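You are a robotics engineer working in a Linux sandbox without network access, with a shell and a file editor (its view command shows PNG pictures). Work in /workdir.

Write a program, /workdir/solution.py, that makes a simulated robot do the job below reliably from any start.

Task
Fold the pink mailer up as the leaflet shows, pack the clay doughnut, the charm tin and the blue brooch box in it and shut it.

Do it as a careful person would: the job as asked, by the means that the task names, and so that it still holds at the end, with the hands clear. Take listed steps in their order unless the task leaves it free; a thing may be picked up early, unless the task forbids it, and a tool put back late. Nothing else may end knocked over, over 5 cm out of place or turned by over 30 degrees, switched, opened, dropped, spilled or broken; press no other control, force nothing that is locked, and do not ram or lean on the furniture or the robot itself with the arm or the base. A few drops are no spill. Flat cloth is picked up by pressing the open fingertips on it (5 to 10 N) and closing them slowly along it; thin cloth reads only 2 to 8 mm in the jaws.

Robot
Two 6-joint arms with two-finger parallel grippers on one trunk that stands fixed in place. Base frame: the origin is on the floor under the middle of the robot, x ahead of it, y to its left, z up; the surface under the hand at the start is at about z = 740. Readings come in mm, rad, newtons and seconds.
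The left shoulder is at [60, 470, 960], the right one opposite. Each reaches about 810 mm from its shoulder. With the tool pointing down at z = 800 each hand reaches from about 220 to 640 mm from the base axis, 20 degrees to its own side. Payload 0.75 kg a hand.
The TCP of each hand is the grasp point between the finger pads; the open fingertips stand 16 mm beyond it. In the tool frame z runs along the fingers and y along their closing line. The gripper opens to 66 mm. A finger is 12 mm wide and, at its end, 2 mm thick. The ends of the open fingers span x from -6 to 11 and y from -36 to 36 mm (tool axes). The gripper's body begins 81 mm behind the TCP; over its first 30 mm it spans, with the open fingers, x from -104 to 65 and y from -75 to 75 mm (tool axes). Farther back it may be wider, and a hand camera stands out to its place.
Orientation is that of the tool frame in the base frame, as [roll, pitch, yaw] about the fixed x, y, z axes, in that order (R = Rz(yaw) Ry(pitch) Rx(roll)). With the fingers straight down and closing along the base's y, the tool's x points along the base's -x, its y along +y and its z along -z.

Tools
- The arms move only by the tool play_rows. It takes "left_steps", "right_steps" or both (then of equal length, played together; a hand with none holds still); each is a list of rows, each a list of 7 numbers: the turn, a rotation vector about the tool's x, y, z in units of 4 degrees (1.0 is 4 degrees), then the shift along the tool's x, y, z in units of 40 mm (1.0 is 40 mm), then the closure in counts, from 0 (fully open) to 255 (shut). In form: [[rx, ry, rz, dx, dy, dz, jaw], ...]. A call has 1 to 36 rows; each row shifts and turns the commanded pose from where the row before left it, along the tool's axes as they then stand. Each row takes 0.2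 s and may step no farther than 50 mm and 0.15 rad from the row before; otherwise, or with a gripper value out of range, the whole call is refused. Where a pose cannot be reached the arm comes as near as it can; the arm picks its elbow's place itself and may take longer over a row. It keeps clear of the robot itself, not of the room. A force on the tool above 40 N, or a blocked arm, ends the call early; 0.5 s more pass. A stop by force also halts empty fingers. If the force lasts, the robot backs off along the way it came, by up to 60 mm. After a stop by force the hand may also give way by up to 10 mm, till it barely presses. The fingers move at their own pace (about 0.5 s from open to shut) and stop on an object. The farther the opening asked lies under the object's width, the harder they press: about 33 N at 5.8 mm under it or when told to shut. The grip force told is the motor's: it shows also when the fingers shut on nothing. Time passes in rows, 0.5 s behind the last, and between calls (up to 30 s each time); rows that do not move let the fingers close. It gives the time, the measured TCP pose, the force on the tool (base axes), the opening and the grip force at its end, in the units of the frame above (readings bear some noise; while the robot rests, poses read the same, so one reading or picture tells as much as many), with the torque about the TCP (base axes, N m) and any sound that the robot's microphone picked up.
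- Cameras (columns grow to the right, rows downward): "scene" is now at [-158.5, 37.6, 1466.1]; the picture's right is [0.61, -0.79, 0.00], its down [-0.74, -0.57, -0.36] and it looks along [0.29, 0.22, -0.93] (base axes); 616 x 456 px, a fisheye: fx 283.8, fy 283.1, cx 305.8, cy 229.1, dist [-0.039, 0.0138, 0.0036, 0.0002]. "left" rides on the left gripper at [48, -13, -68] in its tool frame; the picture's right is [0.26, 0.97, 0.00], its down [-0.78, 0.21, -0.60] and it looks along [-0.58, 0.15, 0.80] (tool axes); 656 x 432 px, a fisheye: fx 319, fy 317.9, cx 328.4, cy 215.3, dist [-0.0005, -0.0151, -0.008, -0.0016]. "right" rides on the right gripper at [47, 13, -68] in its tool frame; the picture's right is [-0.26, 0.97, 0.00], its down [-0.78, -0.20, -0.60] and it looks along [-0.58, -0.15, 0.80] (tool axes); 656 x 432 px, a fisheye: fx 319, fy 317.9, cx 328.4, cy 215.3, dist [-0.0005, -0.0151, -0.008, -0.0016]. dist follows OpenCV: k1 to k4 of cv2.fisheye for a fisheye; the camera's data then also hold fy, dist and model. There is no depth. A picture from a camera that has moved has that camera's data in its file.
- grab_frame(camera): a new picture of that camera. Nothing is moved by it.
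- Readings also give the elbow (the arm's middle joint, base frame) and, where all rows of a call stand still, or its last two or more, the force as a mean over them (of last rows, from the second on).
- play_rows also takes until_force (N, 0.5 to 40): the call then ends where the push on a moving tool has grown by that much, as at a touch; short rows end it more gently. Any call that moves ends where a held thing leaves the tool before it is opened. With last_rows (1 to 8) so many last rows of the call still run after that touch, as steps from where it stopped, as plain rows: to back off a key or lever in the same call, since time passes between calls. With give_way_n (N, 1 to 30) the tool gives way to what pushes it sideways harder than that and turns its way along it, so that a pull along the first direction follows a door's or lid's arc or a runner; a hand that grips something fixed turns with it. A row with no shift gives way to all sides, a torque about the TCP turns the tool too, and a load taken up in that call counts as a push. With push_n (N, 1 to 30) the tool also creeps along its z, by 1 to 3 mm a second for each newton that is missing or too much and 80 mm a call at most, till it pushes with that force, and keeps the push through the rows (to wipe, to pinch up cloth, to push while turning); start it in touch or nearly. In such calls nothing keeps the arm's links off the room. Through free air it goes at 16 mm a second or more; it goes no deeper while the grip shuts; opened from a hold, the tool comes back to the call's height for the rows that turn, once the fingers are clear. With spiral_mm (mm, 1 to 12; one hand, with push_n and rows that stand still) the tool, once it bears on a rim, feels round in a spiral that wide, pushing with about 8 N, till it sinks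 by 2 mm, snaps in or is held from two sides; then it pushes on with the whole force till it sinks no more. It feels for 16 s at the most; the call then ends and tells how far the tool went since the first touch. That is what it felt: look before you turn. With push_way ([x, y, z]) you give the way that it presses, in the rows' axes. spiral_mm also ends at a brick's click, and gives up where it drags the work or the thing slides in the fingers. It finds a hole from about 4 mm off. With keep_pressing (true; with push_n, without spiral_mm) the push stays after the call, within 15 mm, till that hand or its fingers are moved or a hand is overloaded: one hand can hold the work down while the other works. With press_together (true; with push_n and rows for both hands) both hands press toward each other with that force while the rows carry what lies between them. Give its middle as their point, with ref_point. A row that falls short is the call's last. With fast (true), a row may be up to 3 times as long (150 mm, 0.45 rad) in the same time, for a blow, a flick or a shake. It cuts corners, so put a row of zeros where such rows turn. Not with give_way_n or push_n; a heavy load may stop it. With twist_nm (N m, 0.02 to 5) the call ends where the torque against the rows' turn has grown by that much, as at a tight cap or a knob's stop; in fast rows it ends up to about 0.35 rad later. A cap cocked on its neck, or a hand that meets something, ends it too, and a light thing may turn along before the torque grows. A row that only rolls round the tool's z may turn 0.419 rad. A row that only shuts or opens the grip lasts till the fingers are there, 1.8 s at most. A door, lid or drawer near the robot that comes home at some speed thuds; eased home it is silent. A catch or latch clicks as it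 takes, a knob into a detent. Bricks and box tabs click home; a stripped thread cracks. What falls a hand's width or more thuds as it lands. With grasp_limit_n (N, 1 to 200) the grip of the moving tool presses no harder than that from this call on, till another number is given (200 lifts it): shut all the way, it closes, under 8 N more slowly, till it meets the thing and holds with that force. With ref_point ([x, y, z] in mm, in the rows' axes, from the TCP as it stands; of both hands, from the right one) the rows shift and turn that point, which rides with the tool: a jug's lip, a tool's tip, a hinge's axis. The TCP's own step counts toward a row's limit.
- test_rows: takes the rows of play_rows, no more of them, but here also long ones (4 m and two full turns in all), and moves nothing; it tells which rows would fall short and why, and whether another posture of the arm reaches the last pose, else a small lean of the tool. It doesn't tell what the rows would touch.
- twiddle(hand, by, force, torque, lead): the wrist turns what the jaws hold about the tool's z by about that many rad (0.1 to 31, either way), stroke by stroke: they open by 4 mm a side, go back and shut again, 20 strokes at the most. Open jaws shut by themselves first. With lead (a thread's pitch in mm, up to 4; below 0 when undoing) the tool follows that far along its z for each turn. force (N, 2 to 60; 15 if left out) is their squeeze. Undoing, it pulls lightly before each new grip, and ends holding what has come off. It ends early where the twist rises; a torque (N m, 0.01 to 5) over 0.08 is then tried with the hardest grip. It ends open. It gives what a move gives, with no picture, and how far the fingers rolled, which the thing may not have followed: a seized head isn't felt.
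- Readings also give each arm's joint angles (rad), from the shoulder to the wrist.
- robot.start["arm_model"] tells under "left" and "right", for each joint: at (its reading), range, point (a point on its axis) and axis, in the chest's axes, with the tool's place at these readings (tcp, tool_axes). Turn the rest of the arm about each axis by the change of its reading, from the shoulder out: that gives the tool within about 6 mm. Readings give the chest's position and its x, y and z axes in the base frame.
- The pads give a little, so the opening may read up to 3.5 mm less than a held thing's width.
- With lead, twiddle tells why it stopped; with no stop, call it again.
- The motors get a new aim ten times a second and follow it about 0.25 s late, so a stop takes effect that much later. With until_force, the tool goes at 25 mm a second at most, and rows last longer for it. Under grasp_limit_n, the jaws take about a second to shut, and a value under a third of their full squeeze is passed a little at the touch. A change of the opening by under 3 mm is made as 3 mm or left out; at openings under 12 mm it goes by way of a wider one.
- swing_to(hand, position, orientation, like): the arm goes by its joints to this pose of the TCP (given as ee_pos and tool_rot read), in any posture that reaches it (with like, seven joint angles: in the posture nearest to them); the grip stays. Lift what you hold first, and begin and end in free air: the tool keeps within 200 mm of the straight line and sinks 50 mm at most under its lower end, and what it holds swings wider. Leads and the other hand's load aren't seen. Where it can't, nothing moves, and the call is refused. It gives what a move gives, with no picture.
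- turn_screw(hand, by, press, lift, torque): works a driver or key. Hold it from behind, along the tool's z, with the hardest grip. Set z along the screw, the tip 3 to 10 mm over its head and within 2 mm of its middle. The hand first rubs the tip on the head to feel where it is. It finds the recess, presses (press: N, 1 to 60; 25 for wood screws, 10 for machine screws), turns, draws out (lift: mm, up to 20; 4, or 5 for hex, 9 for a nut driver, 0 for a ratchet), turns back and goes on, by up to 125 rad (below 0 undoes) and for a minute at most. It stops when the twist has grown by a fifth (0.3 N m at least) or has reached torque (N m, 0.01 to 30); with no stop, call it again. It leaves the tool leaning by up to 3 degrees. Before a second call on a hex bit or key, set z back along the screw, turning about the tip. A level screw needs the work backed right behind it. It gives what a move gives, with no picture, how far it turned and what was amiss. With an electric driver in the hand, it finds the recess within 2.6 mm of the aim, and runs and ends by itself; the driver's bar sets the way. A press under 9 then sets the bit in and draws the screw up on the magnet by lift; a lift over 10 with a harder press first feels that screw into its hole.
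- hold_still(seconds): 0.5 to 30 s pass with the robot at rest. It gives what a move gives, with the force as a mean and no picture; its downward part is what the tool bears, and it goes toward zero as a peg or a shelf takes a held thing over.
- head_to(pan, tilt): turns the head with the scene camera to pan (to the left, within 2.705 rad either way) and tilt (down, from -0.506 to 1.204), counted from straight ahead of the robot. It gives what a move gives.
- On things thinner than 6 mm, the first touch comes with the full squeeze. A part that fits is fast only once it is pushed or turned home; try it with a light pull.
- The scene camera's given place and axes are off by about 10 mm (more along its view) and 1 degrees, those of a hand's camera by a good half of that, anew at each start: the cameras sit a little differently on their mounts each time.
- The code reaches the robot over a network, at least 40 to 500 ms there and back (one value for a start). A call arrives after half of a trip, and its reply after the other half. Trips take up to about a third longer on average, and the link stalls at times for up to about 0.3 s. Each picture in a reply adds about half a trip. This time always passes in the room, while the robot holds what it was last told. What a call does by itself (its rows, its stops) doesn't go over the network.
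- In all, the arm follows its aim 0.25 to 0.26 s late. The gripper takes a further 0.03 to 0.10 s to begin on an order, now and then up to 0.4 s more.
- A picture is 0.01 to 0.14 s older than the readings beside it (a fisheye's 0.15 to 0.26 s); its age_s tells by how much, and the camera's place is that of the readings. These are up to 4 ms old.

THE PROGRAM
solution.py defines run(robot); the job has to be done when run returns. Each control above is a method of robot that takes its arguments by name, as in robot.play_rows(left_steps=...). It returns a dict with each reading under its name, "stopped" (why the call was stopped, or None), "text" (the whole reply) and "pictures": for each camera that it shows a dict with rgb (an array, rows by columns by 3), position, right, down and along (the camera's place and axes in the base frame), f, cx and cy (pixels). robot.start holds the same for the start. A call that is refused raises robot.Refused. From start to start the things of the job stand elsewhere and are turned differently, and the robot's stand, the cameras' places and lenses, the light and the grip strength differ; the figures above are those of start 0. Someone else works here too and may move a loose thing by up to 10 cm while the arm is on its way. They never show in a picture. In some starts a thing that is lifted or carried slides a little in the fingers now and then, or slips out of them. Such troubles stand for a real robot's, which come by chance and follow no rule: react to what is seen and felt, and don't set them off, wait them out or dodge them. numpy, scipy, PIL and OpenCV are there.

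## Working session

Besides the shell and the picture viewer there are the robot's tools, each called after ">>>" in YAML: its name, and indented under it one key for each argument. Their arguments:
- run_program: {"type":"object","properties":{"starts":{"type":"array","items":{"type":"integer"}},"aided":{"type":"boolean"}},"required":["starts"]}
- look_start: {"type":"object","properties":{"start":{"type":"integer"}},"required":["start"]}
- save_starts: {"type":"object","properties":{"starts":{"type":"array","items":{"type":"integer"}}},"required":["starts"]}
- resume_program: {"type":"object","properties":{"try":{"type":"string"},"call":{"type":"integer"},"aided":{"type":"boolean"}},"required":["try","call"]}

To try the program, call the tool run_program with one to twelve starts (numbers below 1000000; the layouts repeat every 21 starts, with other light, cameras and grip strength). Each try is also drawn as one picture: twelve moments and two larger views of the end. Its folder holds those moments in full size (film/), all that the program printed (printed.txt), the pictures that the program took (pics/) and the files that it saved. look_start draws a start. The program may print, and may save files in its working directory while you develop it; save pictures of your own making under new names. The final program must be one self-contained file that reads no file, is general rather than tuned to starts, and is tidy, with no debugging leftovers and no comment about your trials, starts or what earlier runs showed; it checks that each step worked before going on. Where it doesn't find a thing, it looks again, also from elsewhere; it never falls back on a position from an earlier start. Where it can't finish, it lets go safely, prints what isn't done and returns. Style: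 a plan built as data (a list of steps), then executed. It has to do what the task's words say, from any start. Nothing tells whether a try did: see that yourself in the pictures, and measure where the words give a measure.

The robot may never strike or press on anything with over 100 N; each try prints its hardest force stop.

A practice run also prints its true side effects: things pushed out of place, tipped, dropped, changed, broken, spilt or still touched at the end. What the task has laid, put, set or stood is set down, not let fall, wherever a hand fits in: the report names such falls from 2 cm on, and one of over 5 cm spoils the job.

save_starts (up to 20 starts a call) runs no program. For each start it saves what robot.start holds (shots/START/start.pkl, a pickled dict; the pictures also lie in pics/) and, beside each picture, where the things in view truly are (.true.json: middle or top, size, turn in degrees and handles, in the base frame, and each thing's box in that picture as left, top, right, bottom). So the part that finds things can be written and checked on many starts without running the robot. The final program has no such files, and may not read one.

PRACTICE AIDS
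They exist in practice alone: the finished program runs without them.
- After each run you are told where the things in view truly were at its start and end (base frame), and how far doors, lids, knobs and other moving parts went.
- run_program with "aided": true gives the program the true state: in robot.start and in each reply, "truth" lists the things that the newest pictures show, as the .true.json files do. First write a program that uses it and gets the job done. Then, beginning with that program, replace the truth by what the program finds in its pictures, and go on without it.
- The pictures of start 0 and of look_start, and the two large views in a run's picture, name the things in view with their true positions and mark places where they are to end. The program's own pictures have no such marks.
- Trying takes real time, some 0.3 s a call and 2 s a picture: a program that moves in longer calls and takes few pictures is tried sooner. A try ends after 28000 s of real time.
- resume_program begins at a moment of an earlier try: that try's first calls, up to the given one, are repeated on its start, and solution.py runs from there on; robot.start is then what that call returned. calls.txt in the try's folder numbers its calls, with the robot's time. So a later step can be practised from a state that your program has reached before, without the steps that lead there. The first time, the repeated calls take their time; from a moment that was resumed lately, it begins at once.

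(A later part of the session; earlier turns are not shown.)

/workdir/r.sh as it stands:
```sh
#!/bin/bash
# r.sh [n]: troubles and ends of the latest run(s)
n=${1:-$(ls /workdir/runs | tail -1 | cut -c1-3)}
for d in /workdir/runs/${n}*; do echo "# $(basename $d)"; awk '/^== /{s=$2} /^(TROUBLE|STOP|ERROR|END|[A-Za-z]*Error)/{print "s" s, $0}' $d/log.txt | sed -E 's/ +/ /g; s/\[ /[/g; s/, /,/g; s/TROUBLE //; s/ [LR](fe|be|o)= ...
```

>>> run_program:
  starts: [38,39,40,42,43,44,45,46,47,48]
  aided: true

```text
start 38: the program ran to its end; ended at 970 s after 520 calls; force stops 0; side effects: none; picture: runs/051_start38/film.png
truly, at the start (base frame, mm): pink mailer middle [378.0, 130.0, 741.0], turned -89.0 degrees; clay doughnut middle [489.0, -44.0, 749.0], turned 99.0 degrees; pink mailer inside top [382.0, 131.0, 743.0], turned -89.0 degrees; charm tin middle [577.0, -111.0, 750.0], turned -161.0 degrees; blue brooch box middle [605.0, 335.0, 750.0], turned -156.0 degrees; pink mailer right inner wall middle [383.0, -44.0, 741.0], turned to 0.0 degrees (shut 90.0, open 0.0); pink mailer right wall top middle [382.0, -14.0, 741.0], turned to 0.0 degrees (shut 90.0, open 0.0); pink mailer right outer wall middle [381.0, 15.0, 741.0], turned to -0.0 degrees (shut 90.0, open 0.0); pink mailer right front ear middle [299.0, 19.0, 741.0], turned to -0.0 degrees (shut 90.0, open 0.0); pink mailer right back ear middle [463.0, 23.0, 741.0], turned to 0.0 degrees (shut 90.0, open 0.0); pink mailer left inner wall middle [374.0, 305.0, 741.0], turned to 0.0 degrees (shut 90.0, open 0.0); pink mailer left wall top middle [375.0, 275.0, 741.0], turned to 0.0 degrees (shut 90.0, open 0.0); pink mailer left outer wall middle [375.0, 245.0, 741.0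], turned to -0.0 degrees (shut 90.0, open 0.0); pink mailer front wall middle [296.0, 128.0, 741.0], turned to 0.0 degrees (shut 90.0, open 0.0); pink mailer left back ear middle [457.0, 242.0, 741.0], turned to 0.0 degrees (shut 90.0, open 0.0); pink mailer left front ear middle [294.0, 238.0, 741.0], turned to -0.0 degrees (shut 90.0, open 0.0)
truly, at the end (base frame, mm): pink mailer left wall top middle [357.0, 141.0, 794.0], turned to 92.7 degrees (shut 90.0, open 0.0); pink mailer right wall top middle [360.0, -29.0, 794.0], turned to 92.6 degrees (shut 90.0, open 0.0); pink mailer left outer wall middle [357.0, 145.0, 768.0], turned to 89.5 degrees (shut 90.0, open 0.0); pink mailer right outer wall middle [360.0, -32.0, 768.0], turned to 89.5 degrees (shut 90.0, open 0.0); pink mailer left inner wall middle [357.0, 138.0, 768.0], turned to 86.5 degrees (shut 90.0, open 0.0); pink mailer left lid wing middle [357.0, 132.0, 773.0], turned to 94.5 degrees (shut 90.0, open 0.0); pink mailer right inner wall middle [360.0, -25.0, 768.0], turned to 86.6 degrees (shut 90.0, open 0.0); pink mailer right lid wing middle [360.0, -20.0, 773.0], turned to 92.3 degrees (shut 90.0, open 0.0); pink mailer lid middle [359.0, 56.0, 792.0], turned to 91.3 degrees (shut 90.0, open 0.0); pink mailer front wall middle [302.0, 55.0, 768.0], turned to 89.3 degrees (shut 90.0, open 0.0); pink mailer back wall middle [415.0, 57.0, 768.0], turned to 91.2 degrees (shut 90.0, open 0.0)
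truly, parts that move: pink mailer right inner wall turns from 90 (shut) to 0 (open) degrees: 0 at the start, 0 to 109.5 on the way, 86.6 at the end; pink mailer right wall top turns from 90 (shut) to 0 (open) degrees: 0 at the start, -0.1 to 98.4 on the way, 92.6 at the end; pink mailer right outer wall turns from 90 (shut) to 0 (open) degrees: -0 at the start, -0 to 90.4 on the way, 89.5 at the end; pink mailer right front ear turns from 90 (shut) to 0 (open) degrees: -0 at the start, -0.9 to 151.9 on the way, 89.5 at the end; pink mailer right back ear turns from 90 (shut) to 0 (open) degrees: 0 at the start, -0.9 to 165.8 on the way, 89.6 at the end; pink mailer left inner wall turns from 90 (shut) to 0 (open) degrees: 0 at the start, 0 to 108.2 on the way, 86.5 at the end; pink mailer left wall top turns from 90 (shut) to 0 (open) degrees: 0 at the start, 0 to 99.3 on the way, 92.7 at the end; pink mailer left outer wall turns from 90 (shut) to 0 (open) degrees: -0 at the start, -4.2 to 90.5 on the way, 89.5 at the end

start 39: the program ran to its end; ended at 1172 s after 537 calls; force stops 0; side effects: none; picture: runs/051_start39/film.png
truly, at the start (base frame, mm): pink mailer middle [329.0, 188.0, 741.0], turned -80.0 degrees; clay doughnut middle [561.0, 81.0, 749.0], turned -78.0 degrees; pink mailer inside top [333.0, 189.0, 743.0], turned -80.0 degrees; charm tin middle [386.0, -93.0, 750.0], turned -69.0 degrees; blue brooch box middle [528.0, 443.0, 750.0], turned 80.0 degrees; pink mailer left back ear middle [391.0, 310.0, 741.0], turned to 0.0 degrees (shut 90.0, open 0.0); pink mailer right inner wall middle [359.0, 17.0, 741.0], turned to 0.0 degrees (shut 90.0, open 0.0); pink mailer right front ear middle [268.0, 66.0, 741.0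], turned to -0.0 degrees (shut 90.0, open 0.0); pink mailer left inner wall middle [299.0, 360.0, 741.0], turned to 0.0 degrees (shut 90.0, open 0.0); pink mailer right wall top middle [354.0, 46.0, 741.0], turned to 0.0 degrees (shut 90.0, open 0.0); pink mailer left wall top middle [304.0, 331.0, 741.0], turned to 0.0 degrees (shut 90.0, open 0.0); pink mailer right outer wall middle [349.0, 75.0, 741.0], turned to -0.0 degrees (shut 90.0, open 0.0); pink mailer left outer wall middle [310.0, 302.0, 741.0], turned to -0.0 degrees (shut 90.0, open 0.0); pink mailer left lid wing middle [476.0, 312.0, 741.0], turned to 0.0 degrees (shut 90.0, open 0.0); pink mailer right back ear middle [429.0, 94.0, 741.0], turned to 0.0 degrees (shut 90.0, open 0.0); pink mailer left front ear middle [230.0, 282.0, 741.0], turned to -0.0 degrees (shut 90.0, open 0.0)
truly, at the end (base frame, mm): pink mailer left wall top middle [368.0, 141.0, 794.0], turned to 92.4 degrees (shut 90.0, open 0.0); pink mailer right wall top middle [372.0, -30.0, 794.0], turned to 91.4 degrees (shut 90.0, open 0.0); pink mailer left outer wall middle [368.0, 144.0, 768.0], turned to 89.5 degrees (shut 90.0, open 0.0); pink mailer right outer wall middle [372.0, -33.0, 768.0], turned to 89.5 degrees (shut 90.0, open 0.0); pink mailer left inner wall middle [368.0, 137.0, 768.0], turned to 86.8 degrees (shut 90.0, open 0.0); pink mailer left lid wing middle [369.0, 131.0, 773.0], turned to 94.1 degrees (shut 90.0, open 0.0); pink mailer right inner wall middle [372.0, -26.0, 768.0], turned to 87.8 degrees (shut 90.0, open 0.0); pink mailer right lid wing middle [372.0, -20.0, 773.0], turned to 92.9 degrees (shut 90.0, open 0.0); pink mailer lid middle [371.0, 56.0, 792.0], turned to 91.5 degrees (shut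 90.0, open 0.0); pink mailer front wall middle [313.0, 54.0, 768.0], turned to 89.4 degrees (shut 90.0, open 0.0); pink mailer back wall middle [426.0, 57.0, 768.0], turned to 90.9 degrees (shut 90.0, open 0.0); mailer leaflet middle [703.0, 167.0, 873.0], turned -89.0 degrees
truly, parts that move: pink mailer left back ear turns from 90 (shut) to 0 (open) degrees: 0 at the start, -4.9 to 139.4 on the way, 89.5 at the end; pink mailer right inner wall turns from 90 (shut) to 0 (open) degrees: 0 at the start, 0 to 108.2 on the way, 87.8 at the end; pink mailer right front ear turns from 90 (shut) to 0 (open) degrees: -0 at the start, -2.3 to 154.5 on the way, 89.5 at the end; pink mailer left inner wall turns from 90 (shut) to 0 (open) degrees: 0 at the start, 0 to 107.4 on the way, 86.8 at the end; pink mailer right wall top turns from 90 (shut) to 0 (open) degrees: 0 at the start, -0.1 to 98.7 on the way, 91.4 at the end; pink mailer left wall top turns from 90 (shut) to 0 (open) degrees: 0 at the start, 0 to 97.9 on the way, 92.4 at the end; pink mailer right outer wall turns from 90 (shut) to 0 (open) degrees: -0 at the start, -0 to 90.5 on the way, 89.5 at the end; pink mailer left outer wall turns from 90 (shut) to 0 (open) degrees: -0 at the start, -4.2 to 90.5 on the way, 89.5 at the end

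start 40: the program ran to its end; ended at 219 s after 159 calls; force stops 0; side effects: none; picture: runs/051_start40/film.png
truly, at the start (base frame, mm): pink mailer middle [290.0, 93.0, 741.0], turned -83.0 degrees; clay doughnut middle [604.0, -115.0, 749.0], turned -112.0 degrees; pink mailer inside top [294.0, 93.0, 743.0], turned -83.0 degrees; charm tin middle [580.0, 18.0, 750.0], turned 9.0 degrees; blue brooch box middle [508.0, 324.0, 750.0], turned 117.0 degrees; pink mailer left lid wing middle [442.0, 209.0, 741.0], turned to 0.0 degrees (shut 90.0, open 0.0); pink mailer left back ear middle [358.0, 212.0, 741.0], turned to 0.0 degrees (shut 90.0, open 0.0); pink mailer right wall top middle [308.0, -51.0, 741.0], turned to 0.0 degrees (shut 90.0, open 0.0); pink mailer right back ear middle [385.0, -6.0, 741.0], turned to 0.0 degrees (shut 90.0, open 0.0); pink mailer right outer wall middle [304.0, -21.0, 741.0], turned to -0.0 degrees (shut 90.0, open 0.0); pink mailer right inner wall middle [311.0, -80.0, 741.0], turned to 0.0 degrees (shut 90.0, open 0.0); pink mailer tuck flap middle [530.0, 123.0, 741.0], turned to -0.0 degrees (shut 90.0, open 0.0); pink mailer lid middle [453.0, 113.0, 741.0], turned to -0.0 degrees (shut 90.0, open 0.0); pink mailer right lid wing middle [466.0, 18.0, 741.0], turned to 0.0 degrees (shut 90.0, open 0.0); pink mailer right front ear middle [222.0, -26.0, 741.0], turned to -0.0 degrees (shut 90.0, open 0.0); pink mailer left inner wall middle [268.0, 266.0, 741.0], turned to 0.0 degrees (shut 90.0, open 0.0)
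truly, at the end (base frame, mm): pink mailer middle [290.0, 93.0, 741.0], turned -83.0 degrees; clay doughnut middle [426.0, -398.0, 749.0], turned -162.0 degrees; pink mailer inside top [294.0, 93.0, 743.0], turned -83.0 degrees; charm tin middle [423.0, 401.0, 750.0], turned 94.0 degrees; blue brooch box middle [328.0, 399.0, 750.0], turned 112.0 degrees; pink mailer left inner wall middle [268.0, 266.0, 741.0], turned to 0.0 degrees (shut 90.0, open 0.0); pink mailer left wall top middle [272.0, 237.0, 741.0], turned to 0.0 degrees (shut 90.0, open 0.0); pink mailer left outer wall middle [276.0, 207.0, 741.0], turned to -0.0 degrees (shut 90.0, open 0.0); pink mailer left back ear middle [358.0, 212.0, 741.0], turned to 0.0 degrees (shut 90.0, open 0.0); pink mailer left front ear middle [195.0, 192.0, 741.0], turned to -0.0 degrees (shut 90.0, open 0.0); pink mailer left lid wing middle [442.0, 209.0, 741.0], turned to 0.0 degrees (shut 90.0, open 0.0); pink mailer back wall middle [372.0, 103.0, 741.0], turned to -0.0 degrees (shut 90.0, open 0.0); pink mailer front wall middle [208.0, 83.0, 741.0], turned to 0.0 degrees (shut 90.0, open 0.0); pink mailer right inner wall middle [311.0, -80.0, 741.0], turned to 0.0 degrees (shut 90.0, open 0.0); pink mailer lid middle [453.0, 113.0, 741.0], turned to -0.0 degrees (shut 90.0, open 0.0); pink mailer right wall top middle [308.0, -51.0, 741.0], turned to 0.0 degrees (shut 90.0, open 0.0)
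truly, parts that move: pink mailer left lid wing turns from 90 (shut) to 0 (open) degrees: 0 at the start, 0 to 0 on the way, 0 at the end; pink mailer left back ear turns from 90 (shut) to 0 (open) degrees: 0 at the start, 0 to 0 on the way, 0 at the end; pink mailer right wall top turns from 90 (shut) to 0 (open) degrees: 0 at the start, 0 to 0 on the way, 0 at the end; pink mailer right back ear turns from 90 (shut) to 0 (open) degrees: 0 at the start, 0 to 0 on the way, 0 at the end; pink mailer right outer wall turns from 90 (shut) to 0 (open) degrees: -0 at the start, -0 to -0 on the way, -0 at the end; pink mailer right inner wall turns from 90 (shut) to 0 (open) degrees: 0 at the start, 0 to 0 on the way, 0 at the end; pink mailer tuck flap turns from 90 (shut) to 0 (open) degrees: -0 at the start, -0 to -0 on the way, -0 at the end; pink mailer lid turns from 90 (shut) to 0 (open) degrees: -0 at the start, -0 to -0 on the way, -0 at the end

start 42: the program ran to its end; ended at 966 s after 545 calls; force stops 0; side effects: none; picture: runs/051_start42/film.png
truly, at the start (base frame, mm): pink mailer middle [255.0, 162.0, 741.0], turned -64.0 degrees; clay doughnut middle [548.0, -24.0, 749.0], turned -55.0 degrees; pink mailer inside top [259.0, 163.0, 743.0], turned -64.0 degrees; charm tin middle [440.0, -124.0, 750.0], turned -18.0 degrees; blue brooch box middle [478.0, 368.0, 750.0], turned 169.0 degrees; pink mailer left lid wing middle [363.0, 320.0, 741.0], turned to 0.0 degrees (shut 90.0, open 0.0); pink mailer right inner wall middle [330.0, 5.0, 741.0], turned to 0.0 degrees (shut 90.0, open 0.0); pink mailer right wall top middle [318.0, 31.0, 741.0], turned to 0.0 degrees (shut 90.0, open 0.0); pink mailer right outer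 wall middle [305.0, 58.0, 741.0], turned to -0.0 degrees (shut 90.0, open 0.0); pink mailer right back ear middle [376.0, 98.0, 741.0], turned to 0.0 degrees (shut 90.0, open 0.0); pink mailer tuck flap middle [474.0, 266.0, 741.0], turned to -0.0 degrees (shut 90.0, open 0.0); pink mailer right front ear middle [229.0, 28.0, 741.0], turned to -0.0 degrees (shut 90.0, open 0.0); pink mailer lid middle [404.0, 233.0, 741.0], turned to -0.0 degrees (shut 90.0, open 0.0); pink mailer left back ear middle [282.0, 296.0, 741.0], turned to 0.0 degrees (shut 90.0, open 0.0); pink mailer right lid wing middle [446.0, 146.0, 741.0], turned to 0.0 degrees (shut 90.0, open 0.0); pink mailer back wall middle [330.0, 198.0, 741.0], turned to -0.0 degrees (shut 90.0, open 0.0)
truly, at the end (base frame, mm): pink mailer right wall top middle [367.0, -38.0, 795.0], turned to 90.3 degrees (shut 90.0, open 0.0); pink mailer left wall top middle [363.0, 132.0, 794.0], turned to 92.4 degrees (shut 90.0, open 0.0); pink mailer right outer wall middle [367.0, -41.0, 768.0], turned to 89.5 degrees (shut 90.0, open 0.0); pink mailer left outer wall middle [363.0, 136.0, 768.0], turned to 89.5 degrees (shut 90.0, open 0.0); pink mailer right inner wall middle [367.0, -34.0, 768.0], turned to 89.0 degrees (shut 90.0, open 0.0); pink mailer left inner wall middle [363.0, 129.0, 768.0], turned to 86.9 degrees (shut 90.0, open 0.0); pink mailer right lid wing middle [367.0, -28.0, 773.0], turned to 94.5 degrees (shut 90.0, open 0.0); pink mailer left lid wing middle [363.0, 123.0, 773.0], turned to 94.3 degrees (shut 90.0, open 0.0); pink mailer lid middle [366.0, 47.0, 792.0], turned to 91.3 degrees (shut 90.0, open 0.0); pink mailer front wall middle [308.0, 46.0, 768.0], turned to 89.3 degrees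 (shut 90.0, open 0.0); pink mailer back wall middle [421.0, 49.0, 768.0], turned to 91.1 degrees (shut 90.0, open 0.0); mailer leaflet middle [719.0, 281.0, 873.0], turned -88.0 degrees
truly, parts that move: pink mailer left lid wing turns from 90 (shut) to 0 (open) degrees: 0 at the start, -0.3 to 161.9 on the way, 94.3 at the end; pink mailer right inner wall turns from 90 (shut) to 0 (open) degrees: 0 at the start, 0 to 111 on the way, 89 at the end; pink mailer right wall top turns from 90 (shut) to 0 (open) degrees: 0 at the start, -0.1 to 98.6 on the way, 90.3 at the end; pink mailer right outer wall turns from 90 (shut) to 0 (open) degrees: -0 at the start, -0 to 90.5 on the way, 89.5 at the end; pink mailer right back ear turns from 90 (shut) to 0 (open) degrees: 0 at the start, -0.9 to 165.3 on the way, 89.6 at the end; pink mailer tuck flap turns from 90 (shut) to 0 (open) degrees: -0 at the start, -0.6 to 110.9 on the way, 88.2 at the end; pink mailer right front ear turns from 90 (shut) to 0 (open) degrees: -0 at the start, -5.8 to 153.4 on the way, 89.5 at the end; pink mailer lid turns from 90 (shut) to 0 (open) degrees: -0 at the start, -1.9 to 91.3 on the way, 91.3 at the end

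start 43: the program ran to its end; ended at 229 s after 144 calls; force stops 0; side effects: clay doughnut was let fall 5 cm into its place; picture: runs/051_start43/film.png
truly, at the start (base frame, mm): pink mailer middle [271.0, 151.0, 741.0], turned -58.0 degrees; clay doughnut middle [618.0, -193.0, 749.0], turned 81.0 degrees; pink mailer inside top [274.0, 153.0, 743.0], turned -58.0 degrees; charm tin middle [485.0, -110.0, 750.0], turned 3.0 degrees; blue brooch box middle [559.0, 355.0, 750.0], turned -97.0 degrees; pink mailer right front ear middle [259.0, 15.0, 741.0], turned to -0.0 degrees (shut 90.0, open 0.0); pink mailer right inner wall middle [363.0, 3.0, 741.0], turned to 0.0 degrees (shut 90.0, open 0.0); pink mailer right wall top middle [347.0, 28.0, 741.0], turned to 0.0 degrees (shut 90.0, open 0.0); pink mailer right outer wall middle [332.0, 53.0, 741.0], turned to -0.0 degrees (shut 90.0, open 0.0); pink mailer left lid wing middle [361.0, 320.0, 741.0], turned to 0.0 degrees (shut 90.0, open 0.0); pink mailer lid middle [411.0, 238.0, 741.0], turned to -0.0 degrees (shut 90.0, open 0.0); pink mailer tuck flap middle [477.0, 278.0, 741.0], turned to -0.0 degrees (shut 90.0, open 0.0); pink mailer left back ear middle [283.0, 287.0, 741.0], turned to 0.0 degrees (shut 90.0, open 0.0); pink mailer back wall middle [342.0, 195.0, 741.0], turned to -0.0 degrees (shut 90.0, open 0.0); pink mailer front wall middle [201.0, 107.0, 741.0], turned to 0.0 degrees (shut 90.0, open 0.0); pink mailer right back ear middle [398.0, 101.0, 741.0], turned to 0.0 degrees (shut 90.0, open 0.0)
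truly, at the end (base frame, mm): pink mailer middle [271.0, 151.0, 741.0], turned -58.0 degrees; clay doughnut middle [475.0, -317.0, 749.0], turned -132.0 degrees; pink mailer inside top [274.0, 153.0, 743.0], turned -58.0 degrees; charm tin middle [423.0, -403.0, 750.0], turned -33.0 degrees; blue brooch box middle [559.0, 355.0, 750.0], turned -97.0 degrees; pink mailer left back ear middle [283.0, 287.0, 741.0], turned to 0.0 degrees (shut 90.0, open 0.0); pink mailer left lid wing middle [361.0, 320.0, 741.0], turned to 0.0 degrees (shut 90.0, open 0.0); pink mailer left inner wall middle [179.0, 299.0, 741.0], turned to 0.0 degrees (shut 90.0, open 0.0); pink mailer left wall top middle [195.0, 274.0, 741.0], turned to 0.0 degrees (shut 90.0, open 0.0); pink mailer left outer wall middle [210.0, 249.0, 741.0], turned to -0.0 degrees (shut 90.0, open 0.0); pink mailer lid middle [411.0, 238.0, 741.0], turned to -0.0 degrees (shut 90.0, open 0.0); pink mailer back wall middle [342.0, 195.0, 741.0], turned to -0.0 degrees (shut 90.0, open 0.0); pink mailer left front ear middle [144.0, 201.0, 741.0], turned to -0.0 degrees (shut 90.0, open 0.0); pink mailer tuck flap middle [477.0, 278.0, 741.0], turned to -0.0 degrees (shut 90.0, open 0.0); pink mailer front wall middle [201.0, 107.0, 741.0], turned to 0.0 degrees (shut 90.0, open 0.0); pink mailer right lid wing middle [462.0, 156.0, 741.0], turned to 0.0 degrees (shut 90.0, open 0.0)
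truly, parts that move: pink mailer right front ear turns from 90 (shut) to 0 (open) degrees: -0 at the start, -0 to -0 on the way, -0 at the end; pink mailer right inner wall turns from 90 (shut) to 0 (open) degrees: 0 at the start, 0 to 0 on the way, 0 at the end; pink mailer right wall top turns from 90 (shut) to 0 (open) degrees: 0 at the start, 0 to 0 on the way, 0 at the end; pink mailer right outer wall turns from 90 (shut) to 0 (open) degrees: -0 at the start, -0 to -0 on the way, -0 at the end; pink mailer left lid wing turns from 90 (shut) to 0 (open) degrees: 0 at the start, 0 to 0 on the way, 0 at the end; pink mailer lid turns from 90 (shut) to 0 (open) degrees: -0 at the start, -0 to -0 on the way, -0 at the end; pink mailer tuck flap turns from 90 (shut) to 0 (open) degrees: -0 at the start, -0 to -0 on the way, -0 at the end; pink mailer left back ear turns from 90 (shut) to 0 (open) degrees: 0 at the start, 0 to 0 on the way, 0 at the end

start 44: the program ran to its end; ended at 1106 s after 648 calls; force stops 0; side effects: none; picture: runs/051_start44/film.png
truly, at the start (base frame, mm): pink mailer middle [320.0, 81.0, 741.0], turned -74.0 degrees; clay doughnut middle [543.0, -78.0, 749.0], turned -145.0 degrees; pink mailer inside top [324.0, 82.0, 743.0], turned -74.0 degrees; charm tin middle [456.0, -53.0, 750.0], turned -109.0 degrees; blue brooch box middle [543.0, 415.0, 750.0], turned 47.0 degrees; pink mailer right front ear middle [271.0, -46.0, 741.0], turned to -0.0 degrees (shut 90.0, open 0.0); pink mailer right outer wall middle [351.0, -29.0, 741.0], turned to -0.0 degrees (shut 90.0, open 0.0); pink mailer right wall top middle [359.0, -58.0, 741.0], turned to 0.0 degrees (shut 90.0, open 0.0); pink mailer right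 inner wall middle [367.0, -86.0, 741.0], turned to 0.0 degrees (shut 90.0, open 0.0); pink mailer front wall middle [241.0, 59.0, 741.0], turned to 0.0 degrees (shut 90.0, open 0.0); pink mailer right back ear middle [429.0, -2.0, 741.0], turned to 0.0 degrees (shut 90.0, open 0.0); pink mailer left back ear middle [369.0, 209.0, 741.0], turned to 0.0 degrees (shut 90.0, open 0.0); pink mailer left lid wing middle [454.0, 219.0, 741.0], turned to 0.0 degrees (shut 90.0, open 0.0); pink mailer back wall middle [400.0, 104.0, 741.0], turned to -0.0 degrees (shut 90.0, open 0.0); pink mailer left inner wall middle [273.0, 249.0, 741.0], turned to 0.0 degrees (shut 90.0, open 0.0); pink mailer left wall top middle [281.0, 221.0, 741.0], turned to 0.0 degrees (shut 90.0, open 0.0)
truly, at the end (base frame, mm): pink mailer right wall top middle [367.0, -38.0, 794.0], turned to 92.0 degrees (shut 90.0, open 0.0); pink mailer left wall top middle [364.0, 132.0, 794.0], turned to 92.5 degrees (shut 90.0, open 0.0); pink mailer right outer wall middle [368.0, -42.0, 768.0], turned to 89.5 degrees (shut 90.0, open 0.0); pink mailer left outer wall middle [364.0, 135.0, 768.0], turned to 89.5 degrees (shut 90.0, open 0.0); pink mailer right inner wall middle [367.0, -34.0, 768.0], turned to 87.2 degrees (shut 90.0, open 0.0); pink mailer right lid wing middle [368.0, -29.0, 773.0], turned to 93.6 degrees (shut 90.0, open 0.0); pink mailer left inner wall middle [364.0, 128.0, 768.0], turned to 86.8 degrees (shut 90.0, open 0.0); pink mailer left lid wing middle [365.0, 123.0, 773.0], turned to 93.0 degrees (shut 90.0, open 0.0); pink mailer lid middle [366.0, 47.0, 792.0], turned to 91.5 degrees (shut 90.0, open 0.0); pink mailer front wall middle [309.0, 46.0, 768.0], turned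 to 89.4 degrees (shut 90.0, open 0.0); pink mailer tuck flap middle [312.0, 46.0, 767.0], turned to 88.0 degrees (shut 90.0, open 0.0); pink mailer back wall middle [422.0, 48.0, 768.0], turned to 90.9 degrees (shut 90.0, open 0.0); mailer leaflet middle [733.0, 189.0, 873.0], turned -78.0 degrees
truly, parts that move: pink mailer right front ear turns from 90 (shut) to 0 (open) degrees: -0 at the start, -6.4 to 167.3 on the way, 89.6 at the end; pink mailer right outer wall turns from 90 (shut) to 0 (open) degrees: -0 at the start, -0 to 90.5 on the way, 89.5 at the end; pink mailer right wall top turns from 90 (shut) to 0 (open) degrees: 0 at the start, -0.1 to 98.5 on the way, 92 at the end; pink mailer right inner wall turns from 90 (shut) to 0 (open) degrees: 0 at the start, 0 to 111.2 on the way, 87.2 at the end; pink mailer front wall turns from 90 (shut) to 0 (open) degrees: 0 at the start, 0 to 139.1 on the way, 89.4 at the end; pink mailer right back ear turns from 90 (shut) to 0 (open) degrees: 0 at the start, -0.9 to 163.4 on the way, 89.7 at the end; pink mailer left back ear turns from 90 (shut) to 0 (open) degrees: 0 at the start, -4.8 to 140.6 on the way, 89.5 at the end; pink mailer left lid wing turns from 90 (shut) to 0 (open) degrees: 0 at the start, -0.1 to 158.9 on the way, 93 at the end

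start 45: the program ran to its end; ended at 1141 s after 615 calls; force stops 0; side effects: none; picture: runs/051_start45/film.png
truly, at the start (base frame, mm): pink mailer middle [303.0, 159.0, 741.0], turned -96.0 degrees; clay doughnut middle [434.0, -149.0, 749.0], turned 62.0 degrees; pink mailer inside top [307.0, 159.0, 743.0], turned -96.0 degrees; charm tin middle [576.0, 1.0, 750.0], turned 87.0 degrees; blue brooch box middle [511.0, 413.0, 750.0], turned 119.0 degrees; pink mailer right inner wall middle [283.0, -14.0, 741.0], turned to 0.0 degrees (shut 90.0, open 0.0); pink mailer right wall top middle [286.0, 15.0, 741.0], turned to 0.0 degrees (shut 90.0, open 0.0); pink mailer right outer wall middle [290.0, 45.0, 741.0], turned to -0.0 degrees (shut 90.0, open 0.0); pink mailer right back ear middle [372.0, 41.0, 741.0], turned to 0.0 degrees (shut 90.0, open 0.0); pink mailer right front ear middle [209.0, 60.0, 741.0], turned to -0.0 degrees (shut 90.0, open 0.0); pink mailer left back ear middle [396.0, 259.0, 741.0], turned to 0.0 degrees (shut 90.0, open 0.0); pink mailer left wall top middle [319.0, 303.0, 741.0], turned to 0.0 degrees (shut 90.0, open 0.0); pink mailer left outer wall middle [316.0, 274.0, 741.0], turned to -0.0 degrees (shut 90.0, open 0.0); pink mailer left inner wall middle [322.0, 332.0, 741.0], turned to 0.0 degrees (shut 90.0, open 0.0); pink mailer right lid wing middle [457.0, 45.0, 741.0], turned to 0.0 degrees (shut 90.0, open 0.0); pink mailer left lid wing middle [478.0, 236.0, 741.0], turned to 0.0 degrees (shut 90.0, open 0.0)
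truly, at the end (base frame, mm): pink mailer middle [460.0, 47.0, 741.0], turned -95.0 degrees; pink mailer inside top [464.0, 47.0, 743.0], turned -95.0 degrees; charm tin middle [430.0, 16.0, 753.0], turned 141.0 degrees; blue brooch box middle [436.0, 84.0, 753.0], turned -3.0 degrees; pink mailer left lid wing middle [468.0, 123.0, 820.0], turned to 93.0 degrees (shut 90.0, open 0.0); pink mailer left wall top middle [467.0, 132.0, 794.0], turned to 91.9 degrees (shut 90.0, open 0.0); pink mailer tuck flap middle [416.0, 51.0, 864.0], turned to 63.6 degrees (shut 90.0, open 0.0); pink mailer left outer wall middle [467.0, 136.0, 768.0], turned to 89.5 degrees (shut 90.0, open 0.0); pink mailer left inner wall middle [467.0, 129.0, 768.0], turned to 87.4 degrees (shut 90.0, open 0.0); pink mailer front wall middle [404.0, 52.0, 768.0], turned to 89.4 degrees (shut 90.0, open 0.0); pink mailer lid middle [476.0, 46.0, 833.0], turned to 44.4 degrees (shut 90.0, open 0.0)
truly, parts that move: pink mailer right inner wall turns from 90 (shut) to 0 (open) degrees: 0 at the start, 0 to 107.7 on the way, 87.2 at the end; pink mailer right wall top turns from 90 (shut) to 0 (open) degrees: 0 at the start, -0.1 to 98.3 on the way, 92 at the end; pink mailer right outer wall turns from 90 (shut) to 0 (open) degrees: -0 at the start, -0 to 90.5 on the way, 89.5 at the end; pink mailer right back ear turns from 90 (shut) to 0 (open) degrees: 0 at the start, -1.3 to 165.1 on the way, 89.6 at the end; pink mailer right front ear turns from 90 (shut) to 0 (open) degrees: -0 at the start, -0.8 to 154.7 on the way, 89.5 at the end; pink mailer left back ear turns from 90 (shut) to 0 (open) degrees: 0 at the start, -5.2 to 137.8 on the way, 89.5 at the end; pink mailer left wall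 top turns from 90 (shut) to 0 (open) degrees: 0 at the start, 0 to 97.7 on the way, 91.9 at the end; pink mailer left outer wall turns from 90 (shut) to 0 (open) degrees: -0 at the start, -2.5 to 90.5 on the way, 89.5 at the end

start 46: the program ran to its end; ended at 254 s after 161 calls; force stops 0; side effects: none; picture: runs/051_start46/film.png
truly, at the start (base frame, mm): pink mailer middle [251.0, 25.0, 741.0], turned -75.0 degrees; clay doughnut middle [471.0, -120.0, 749.0], turned 95.0 degrees; pink mailer inside top [255.0, 26.0, 743.0], turned -75.0 degrees; charm tin middle [536.0, -97.0, 750.0], turned 2.0 degrees; blue brooch box middle [314.0, 311.0, 750.0], turned 79.0 degrees; pink mailer left lid wing middle [386.0, 161.0, 741.0], turned to 0.0 degrees (shut 90.0, open 0.0); pink mailer right back ear middle [358.0, -60.0, 741.0], turned to 0.0 degrees (shut 90.0, open 0.0); pink mailer right wall top middle [288.0, -115.0, 741.0], turned to 0.0 degrees (shut 90.0, open 0.0); pink mailer left back ear middle [302.0, 152.0, 741.0], turned to 0.0 degrees (shut 90.0, open 0.0); pink mailer right outer wall middle [280.0, -86.0, 741.0], turned to -0.0 degrees (shut 90.0, open 0.0); pink mailer right inner wall middle [296.0, -143.0, 741.0], turned to 0.0 degrees (shut 90.0, open 0.0); pink mailer right lid wing middle [436.0, -25.0, 741.0], turned to 0.0 degrees (shut 90.0, open 0.0); pink mailer tuck flap middle [485.0, 88.0, 741.0], turned to -0.0 degrees (shut 90.0, open 0.0); pink mailer lid middle [410.0, 68.0, 741.0], turned to -0.0 degrees (shut 90.0, open 0.0); pink mailer right front ear middle [200.0, -101.0, 741.0], turned to -0.0 degrees (shut 90.0, open 0.0); pink mailer back wall middle [331.0, 47.0, 741.0], turned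 to -0.0 degrees (shut 90.0, open 0.0)
truly, at the end (base frame, mm): pink mailer middle [251.0, 25.0, 741.0], turned -75.0 degrees; clay doughnut middle [428.0, -402.0, 749.0], turned 59.0 degrees; pink mailer inside top [255.0, 26.0, 743.0], turned -75.0 degrees; charm tin middle [505.0, -450.0, 750.0], turned -33.0 degrees; blue brooch box middle [424.0, 402.0, 750.0], turned 93.0 degrees; pink mailer left inner wall middle [206.0, 194.0, 741.0], turned to 0.0 degrees (shut 90.0, open 0.0); pink mailer left wall top middle [214.0, 165.0, 741.0], turned to 0.0 degrees (shut 90.0, open 0.0); pink mailer left back ear middle [302.0, 152.0, 741.0], turned to 0.0 degrees (shut 90.0, open 0.0); pink mailer right inner wall middle [296.0, -143.0, 741.0], turned to 0.0 degrees (shut 90.0, open 0.0); pink mailer left lid wing middle [386.0, 161.0, 741.0], turned to 0.0 degrees (shut 90.0, open 0.0); pink mailer left outer wall middle [221.0, 137.0, 741.0], turned to -0.0 degrees (shut 90.0, open 0.0); pink mailer right wall top middle [288.0, -115.0, 741.0], turned to 0.0 degrees (shut 90.0, open 0.0); pink mailer right front ear middle [200.0, -101.0, 741.0], turned to -0.0 degrees (shut 90.0, open 0.0); pink mailer right outer wall middle [280.0, -86.0, 741.0], turned to -0.0 degrees (shut 90.0, open 0.0); pink mailer left front ear middle [144.0, 110.0, 741.0], turned to -0.0 degrees (shut 90.0, open 0.0); pink mailer right back ear middle [358.0, -60.0, 741.0], turned to 0.0 degrees (shut 90.0, open 0.0)
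truly, parts that move: pink mailer left lid wing turns from 90 (shut) to 0 (open) degrees: 0 at the start, 0 to 0 on the way, 0 at the end; pink mailer right back ear turns from 90 (shut) to 0 (open) degrees: 0 at the start, 0 to 0 on the way, 0 at the end; pink mailer right wall top turns from 90 (shut) to 0 (open) degrees: 0 at the start, 0 to 0 on the way, 0 at the end; pink mailer left back ear turns from 90 (shut) to 0 (open) degrees: 0 at the start, 0 to 0 on the way, 0 at the end; pink mailer right outer wall turns from 90 (shut) to 0 (open) degrees: -0 at the start, -0 to -0 on the way, -0 at the end; pink mailer right inner wall turns from 90 (shut) to 0 (open) degrees: 0 at the start, 0 to 0 on the way, 0 at the end; pink mailer right lid wing turns from 90 (shut) to 0 (open) degrees: 0 at the start, 0 to 0 on the way, 0 at the end; pink mailer tuck flap turns from 90 (shut) to 0 (open) degrees: -0 at the start, -0 to -0 on the way, -0 at the end

start 47: the program ran to its end; ended at 712 s after 414 calls; force stops 0; side effects: none; picture: runs/051_start47/film.png
truly, at the start (base frame, mm): pink mailer middle [332.0, 218.0, 741.0], turned -111.0 degrees; clay doughnut middle [335.0, -42.0, 749.0], turned -122.0 degrees; pink mailer inside top [336.0, 216.0, 743.0], turned -111.0 degrees; charm tin middle [563.0, -137.0, 750.0], turned 35.0 degrees; blue brooch box middle [532.0, 422.0, 750.0], turned -123.0 degrees; pink mailer right inner wall middle [271.0, 55.0, 741.0], turned to 0.0 degrees (shut 90.0, open 0.0); pink mailer right wall top middle [281.0, 82.0, 741.0], turned to 0.0 degrees (shut 90.0, open 0.0); pink mailer right outer wall middle [292.0, 110.0, 741.0], turned to -0.0 degrees (shut 90.0, open 0.0); pink mailer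 right back ear middle [370.0, 87.0, 741.0], turned to 0.0 degrees (shut 90.0, open 0.0); pink mailer right front ear middle [217.0, 144.0, 741.0], turned to -0.0 degrees (shut 90.0, open 0.0); pink mailer right lid wing middle [454.0, 70.0, 741.0], turned to 0.0 degrees (shut 90.0, open 0.0); pink mailer left outer wall middle [372.0, 326.0, 741.0], turned to -0.0 degrees (shut 90.0, open 0.0); pink mailer left wall top middle [383.0, 354.0, 741.0], turned to 0.0 degrees (shut 90.0, open 0.0); pink mailer left back ear middle [447.0, 292.0, 741.0], turned to 0.0 degrees (shut 90.0, open 0.0); pink mailer back wall middle [410.0, 189.0, 741.0], turned to -0.0 degrees (shut 90.0, open 0.0); pink mailer left inner wall middle [393.0, 381.0, 741.0], turned to 0.0 degrees (shut 90.0, open 0.0)
truly, at the end (base frame, mm): pink mailer middle [383.0, -4.0, 741.0], turned -95.0 degrees; clay doughnut middle [423.0, -394.0, 749.0], turned -171.0 degrees; pink mailer inside top [387.0, -5.0, 743.0], turned -95.0 degrees; charm tin middle [325.0, -396.0, 750.0], turned -16.0 degrees; blue brooch box middle [532.0, 422.0, 750.0], turned -123.0 degrees; pink mailer right inner wall middle [369.0, -178.0, 743.0], turned to 0.1 degrees (shut 90.0, open 0.0); pink mailer right wall top middle [371.0, -149.0, 742.0], turned to 0.6 degrees (shut 90.0, open 0.0); pink mailer right lid wing middle [457.0, -107.0, 847.0], turned to 1.1 degrees (shut 90.0, open 0.0); pink mailer left wall top middle [393.0, 118.0, 786.0], turned to 19.3 degrees (shut 90.0, open 0.0); pink mailer left inner wall middle [391.0, 98.0, 804.0], turned to 74.1 degrees (shut 90.0, open 0.0); pink mailer right front ear middle [341.0, -89.0, 770.0], turned to 83.4 degrees (shut 90.0, open 0.0); pink mailer right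 outer wall middle [374.0, -119.0, 742.0], turned to 0.9 degrees (shut 90.0, open 0.0); pink mailer right back ear middle [413.0, -97.0, 771.0], turned to 77.9 degrees (shut 90.0, open 0.0); pink mailer left front ear middle [355.0, 83.0, 770.0], turned to 89.3 degrees (shut 90.0, open 0.0); pink mailer left outer wall middle [391.0, 100.0, 762.0], turned to 51.1 degrees (shut 90.0, open 0.0); pink mailer left lid wing middle [472.0, 85.0, 848.0], turned to 4.2 degrees (shut 90.0, open 0.0)
truly, parts that move: pink mailer right inner wall turns from 90 (shut) to 0 (open) degrees: 0 at the start, 0 to 0.5 on the way, 0.1 at the end; pink mailer right wall top turns from 90 (shut) to 0 (open) degrees: 0 at the start, -0.1 to 0.8 on the way, 0.6 at the end; pink mailer right outer wall turns from 90 (shut) to 0 (open) degrees: -0 at the start, -0 to 4.9 on the way, 0.9 at the end; pink mailer right back ear turns from 90 (shut) to 0 (open) degrees: 0 at the start, -1.3 to 137.8 on the way, 77.9 at the end; pink mailer right front ear turns from 90 (shut) to 0 (open) degrees: -0 at the start, -5.7 to 152.7 on the way, 83.4 at the end; pink mailer right lid wing turns from 90 (shut) to 0 (open) degrees: 0 at the start, 0 to 1.4 on the way, 1.1 at the end; pink mailer left outer wall turns from 90 (shut) to 0 (open) degrees: -0 at the start, -3.1 to 90.4 on the way, 51.1 at the end; pink mailer left wall top turns from 90 (shut) to 0 (open) degrees: 0 at the start, 0 to 72.8 on the way, 19.3 at the end

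start 48: the program ran to its end; ended at 998 s after 566 calls; force stops 0; side effects: none; picture: runs/051_start48/film.png
truly, at the start (base frame, mm): pink mailer middle [287.0, 189.0, 741.0], turned -90.0 degrees; clay doughnut middle [476.0, -88.0, 749.0], turned 107.0 degrees; pink mailer inside top [291.0, 189.0, 743.0], turned -90.0 degrees; charm tin middle [467.0, 17.0, 750.0], turned 7.0 degrees; blue brooch box middle [553.0, 336.0, 750.0], turned 100.0 degrees; pink mailer right inner wall middle [288.0, 15.0, 741.0], turned to 0.0 degrees (shut 90.0, open 0.0); pink mailer right wall top middle [287.0, 44.0, 741.0], turned to 0.0 degrees (shut 90.0, open 0.0); pink mailer left back ear middle [368.0, 299.0, 741.0], turned to 0.0 degrees (shut 90.0, open 0.0); pink mailer right back ear middle [369.0, 79.0, 741.0], turned to 0.0 degrees (shut 90.0, open 0.0); pink mailer left outer wall middle [286.0, 304.0, 741.0], turned to -0.0 degrees (shut 90.0, open 0.0); pink mailer right outer wall middle [287.0, 74.0, 741.0], turned to -0.0 degrees (shut 90.0, open 0.0); pink mailer left wall top middle [286.0, 334.0, 741.0], turned to 0.0 degrees (shut 90.0, open 0.0); pink mailer back wall middle [370.0, 189.0, 741.0], turned to -0.0 degrees (shut 90.0, open 0.0); pink mailer left inner wall middle [286.0, 363.0, 741.0], turned to 0.0 degrees (shut 90.0, open 0.0); pink mailer left lid wing middle [452.0, 286.0, 741.0], turned to 0.0 degrees (shut 90.0, open 0.0); pink mailer right lid wing middle [453.0, 93.0, 741.0], turned to 0.0 degrees (shut 90.0, open 0.0)
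truly, at the end (base frame, mm): pink mailer left wall top middle [353.0, 145.0, 794.0], turned to 92.7 degrees (shut 90.0, open 0.0); pink mailer right wall top middle [359.0, -26.0, 794.0], turned to 91.8 degrees (shut 90.0, open 0.0); pink mailer left outer wall middle [353.0, 148.0, 768.0], turned to 89.5 degrees (shut 90.0, open 0.0); pink mailer right outer wall middle [359.0, -29.0, 768.0], turned to 89.5 degrees (shut 90.0, open 0.0); pink mailer left inner wall middle [353.0, 141.0, 768.0], turned to 86.5 degrees (shut 90.0, open 0.0); pink mailer left lid wing middle [354.0, 136.0, 773.0], turned to 92.6 degrees (shut 90.0, open 0.0); pink mailer right inner wall middle [359.0, -22.0, 768.0], turned to 87.4 degrees (shut 90.0, open 0.0); pink mailer right lid wing middle [359.0, -16.0, 773.0], turned to 93.1 degrees (shut 90.0, open 0.0); pink mailer lid middle [357.0, 59.0, 792.0], turned to 91.5 degrees (shut 90.0, open 0.0); pink mailer front wall middle [299.0, 57.0, 768.0], turned to 89.3 degrees (shut 90.0, open 0.0); pink mailer tuck flap middle [303.0, 57.0, 767.0], turned to 88.0 degrees (shut 90.0, open 0.0); pink mailer back wall middle [412.0, 61.0, 768.0], turned to 90.9 degrees (shut 90.0, open 0.0); mailer leaflet middle [726.0, 254.0, 873.0], turned -92.0 degrees
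truly, parts that move: pink mailer right inner wall turns from 90 (shut) to 0 (open) degrees: 0 at the start, 0 to 109.2 on the way, 87.4 at the end; pink mailer right wall top turns from 90 (shut) to 0 (open) degrees: 0 at the start, -0.1 to 98.3 on the way, 91.8 at the end; pink mailer left back ear turns from 90 (shut) to 0 (open) degrees: 0 at the start, -4.9 to 139.9 on the way, 89.5 at the end; pink mailer right back ear turns from 90 (shut) to 0 (open) degrees: 0 at the start, -0.9 to 165.1 on the way, 89.5 at the end; pink mailer left outer wall turns from 90 (shut) to 0 (open) degrees: -0 at the start, -3.3 to 90.6 on the way, 89.5 at the end; pink mailer right outer wall turns from 90 (shut) to 0 (open) degrees: -0 at the start, -0 to 90.5 on the way, 89.5 at the end; pink mailer left wall top turns from 90 (shut) to 0 (open) degrees: 0 at the start, 0 to 99.5 on the way, 92.7 at the end; pink mailer back wall turns from 90 (shut) to 0 (open) degrees: -0 at the start, -0 to 138.1 on the way, 90.9 at the end
```

```bash
cd /workdir && W=170 ./r.sh | grep -v STOP
```

```text
# 051_start38
s26 END t968 M[359,56,741]a1 front=89 back=91 lid=91 Lw=94 Lt=93 Li=86 Rw=92 Rt=93 Ri=87 clay do[20,-3,12]t0 charm t[-27,-32,13]t0 blue br[-28,26,13]t0 real 1085 cpu 43
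# 051_start39
s26 END t1170 M[370,56,741]a1 front=89 back=91 lid=92 Lw=94 Lt=92 Li=87 Rw=93 Rt=91 Ri=88 clay do[34,-2,12]t0 charm t[-15,-31,13]t0 blue br[-15,33,13]t0 real 1215 cpu 43
# 051_start40
s2 97 drag:16 the mailer does not look as it should | M[290,93,741]a7 
s2 115 drag:16 the mailer does not look as it should | M[290,93,741]a7 
s2 133 drag:16 the mailer does not look as it should | M[290,93,741]a7 
s2 151 drag:16 the mailer does not look as it should | M[290,93,741]a7 
s2 END t219 M[290,93,741]a7 clay do[78,-503,9]t0 charm t[172,290,10]t0 blue br[77,299,10]t0 real 197 cpu 24
# 051_start42
s26 END t962 M[365,47,741]a2 front=89 lid=91 Lw=94 Lt=92 Li=87 Rw=94 Rt=90 Ri=89 clay do[25,-5,12]t0 charm t[-19,-36,13]t0 blue br[-19,27,13]t0 real 1093 cpu 45
# 051_start43
s1 66 set_aside:8 the clay doughnut has slipped out of the fingers | M[271,151,741]a32 
s1 92 locate:13 the clay doughnut is not in sight | M[271,151,741]a32 
s1 116 locate:13 the clay doughnut is not in sight | M[271,151,741]a32 
s1 140 locate:13 the clay doughnut is not in sight | M[271,151,741]a32 
s1 END t229 M[271,151,741]a32 clay do[-66,-510,9]t180 charm t[-156,-556,10]t0 blue br[358,15,10]t0 real 176 cpu 12
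# 051_start44
s15 353 fold_ear:30 the right front ear does not stay in | M[372,-16,742]a-1 front=88 back=88 Lt=93 Li=88 Rw=-1
s23 488 pick_up:16 the clay doughnut has been moved | M[369,44,741]a1 lid=1 tuck=58 Lw=93 Lt=92 Li=87 Rw=94 Rt=92 Ri=87
s26 579 shut_lid:19 the tuck flap has not gone in behind the front wall | M[367,47,741]a1 front=89 back=91 lid=77 tuck=100 Lw=93 Lt=92 Li=87 Rw=94 Rt=92
s26 612 pinch_tuck:26 the tuck flap does not bend past square | M[367,47,741]a1 front=89 back=91 lid=77 tuck=100 Lw=93 Lt=92 Li=87 Rw=94 Rt=92
s26 END t1103 M[366,47,741]a1 front=89 back=91 lid=92 tuck=88 Lw=93 Lt=92 Li=87 Rw=94 Rt=92 Ri=87 clay do[26,-1,12]t0 charm t[-19,-33,13]t0 blue br[-17,29,13]t0 real 1219
# 051_start45
s25 480 pick_up:16 the blue brooch box has been moved | M[368,45,741]a1 front=90 back=90 lid=1 tuck=58 Lw=93 Lt=92 Li=87 Rw=94 Rt=92
s26 531 shut_lid:19 the tuck flap has not gone in behind the front wall | M[370,47,741]a1 front=89 back=92 lid=77 tuck=64 Lw=93 Lt=92 Li=87 Rw=94 Rt=92
s26 558 pinch_tuck:22 the mailer has been moved | M[425,52,741]a-3 front=89 lid=58 tuck=64 Lw=93 Lt=92 Li=87 Rw=94 Rt=92 Ri=87
s26 583 pinch_tuck:23 the fingers have slipped off the tuck flap | M[441,50,741]a-4 front=89 back=91 lid=62 tuck=66 Lw=93 Lt=92 Li=87 Rw=94 Rt=92
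s26 607 pinch_tuck:23 the fingers have slipped off the tuck flap | M[459,48,741]a-5 front=89 back=91 lid=62 tuck=66 Lw=93 Lt=92 Li=87 Rw=94 Rt=92
s26 END t1141 M[460,47,741]a-5 front=89 lid=44 tuck=64 Lw=93 Lt=92 Li=87 clay do[5,-6,12]t0 charm t[-26,-41,13]t0 blue br[-25,27,13]t0 real 1228 cpu 53
# 051_start46
s2 99 drag:16 the mailer does not look as it should | M[251,25,741]a15 
s2 117 drag:16 the mailer does not look as it should | M[251,25,741]a15 
s2 135 drag:16 the mailer does not look as it should | M[251,25,741]a15 
s2 153 drag:16 the mailer does not look as it should | M[251,25,741]a15 
s2 END t254 M[251,25,741]a15 clay do[71,-460,9]t0 charm t[133,-526,10]t0 blue br[270,318,10]t0 real 209 cpu 22
# 051_start47
s13 322 lock_side:15 the left side wall has sprung open | M[372,-3,745]a0t3 front=92 back=90 Lw=-1 Lo=52 Lt=39 Li=66 Rfe=91 Rw=1 Ro=4 Rt=1
s13 350 roll_over:22 the left inner wall does not go down behind the ears | M[381,-6,741]a-5 front=92 Lt=6 Li=143 Rbe=92 Rw=1 Ro=1 Rt=1
s13 377 roll_over:22 the left inner wall does not go down behind the ears | M[383,-5,741]a-5 front=92 Lo=77 Lt=5 Li=117 Rbe=84 Rw=1 Ro=2
s13 406 roll_over:22 the left inner wall does not go down behind the ears | M[383,-4,742]a-5 front=92 Lbe=88 Lo=76 Lt=5 Li=117 Rbe=82 Rw=1 Ro=2
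s13 END t712 M[383,-4,741]a-5 Lw=4 Lo=51 Lt=19 Li=74 Rfe=83 Rbe=78 Rw=1 Ro=1 clay do[74,-379,9]t0 charm t[-22,-390,10]t0 blue br[104,443,10]t0 real 768 cpu 37
# 051_start48
s25 504 pick_up:16 the blue brooch box has been moved | M[359,54,741]a2 front=90 back=90 lid=1 tuck=58 Lw=93 Lt=93 Li=86 Rw=93
s26 END t998 M[356,59,741]a2 front=89 back=91 lid=92 tuck=88 Lw=93 Lt=93 Li=86 Rw=93 Rt=92 Ri=87 clay do[22,3,12]t0 charm t[-22,-29,13]t0 blue br[-26,34,13]t0 real 1090 c
```

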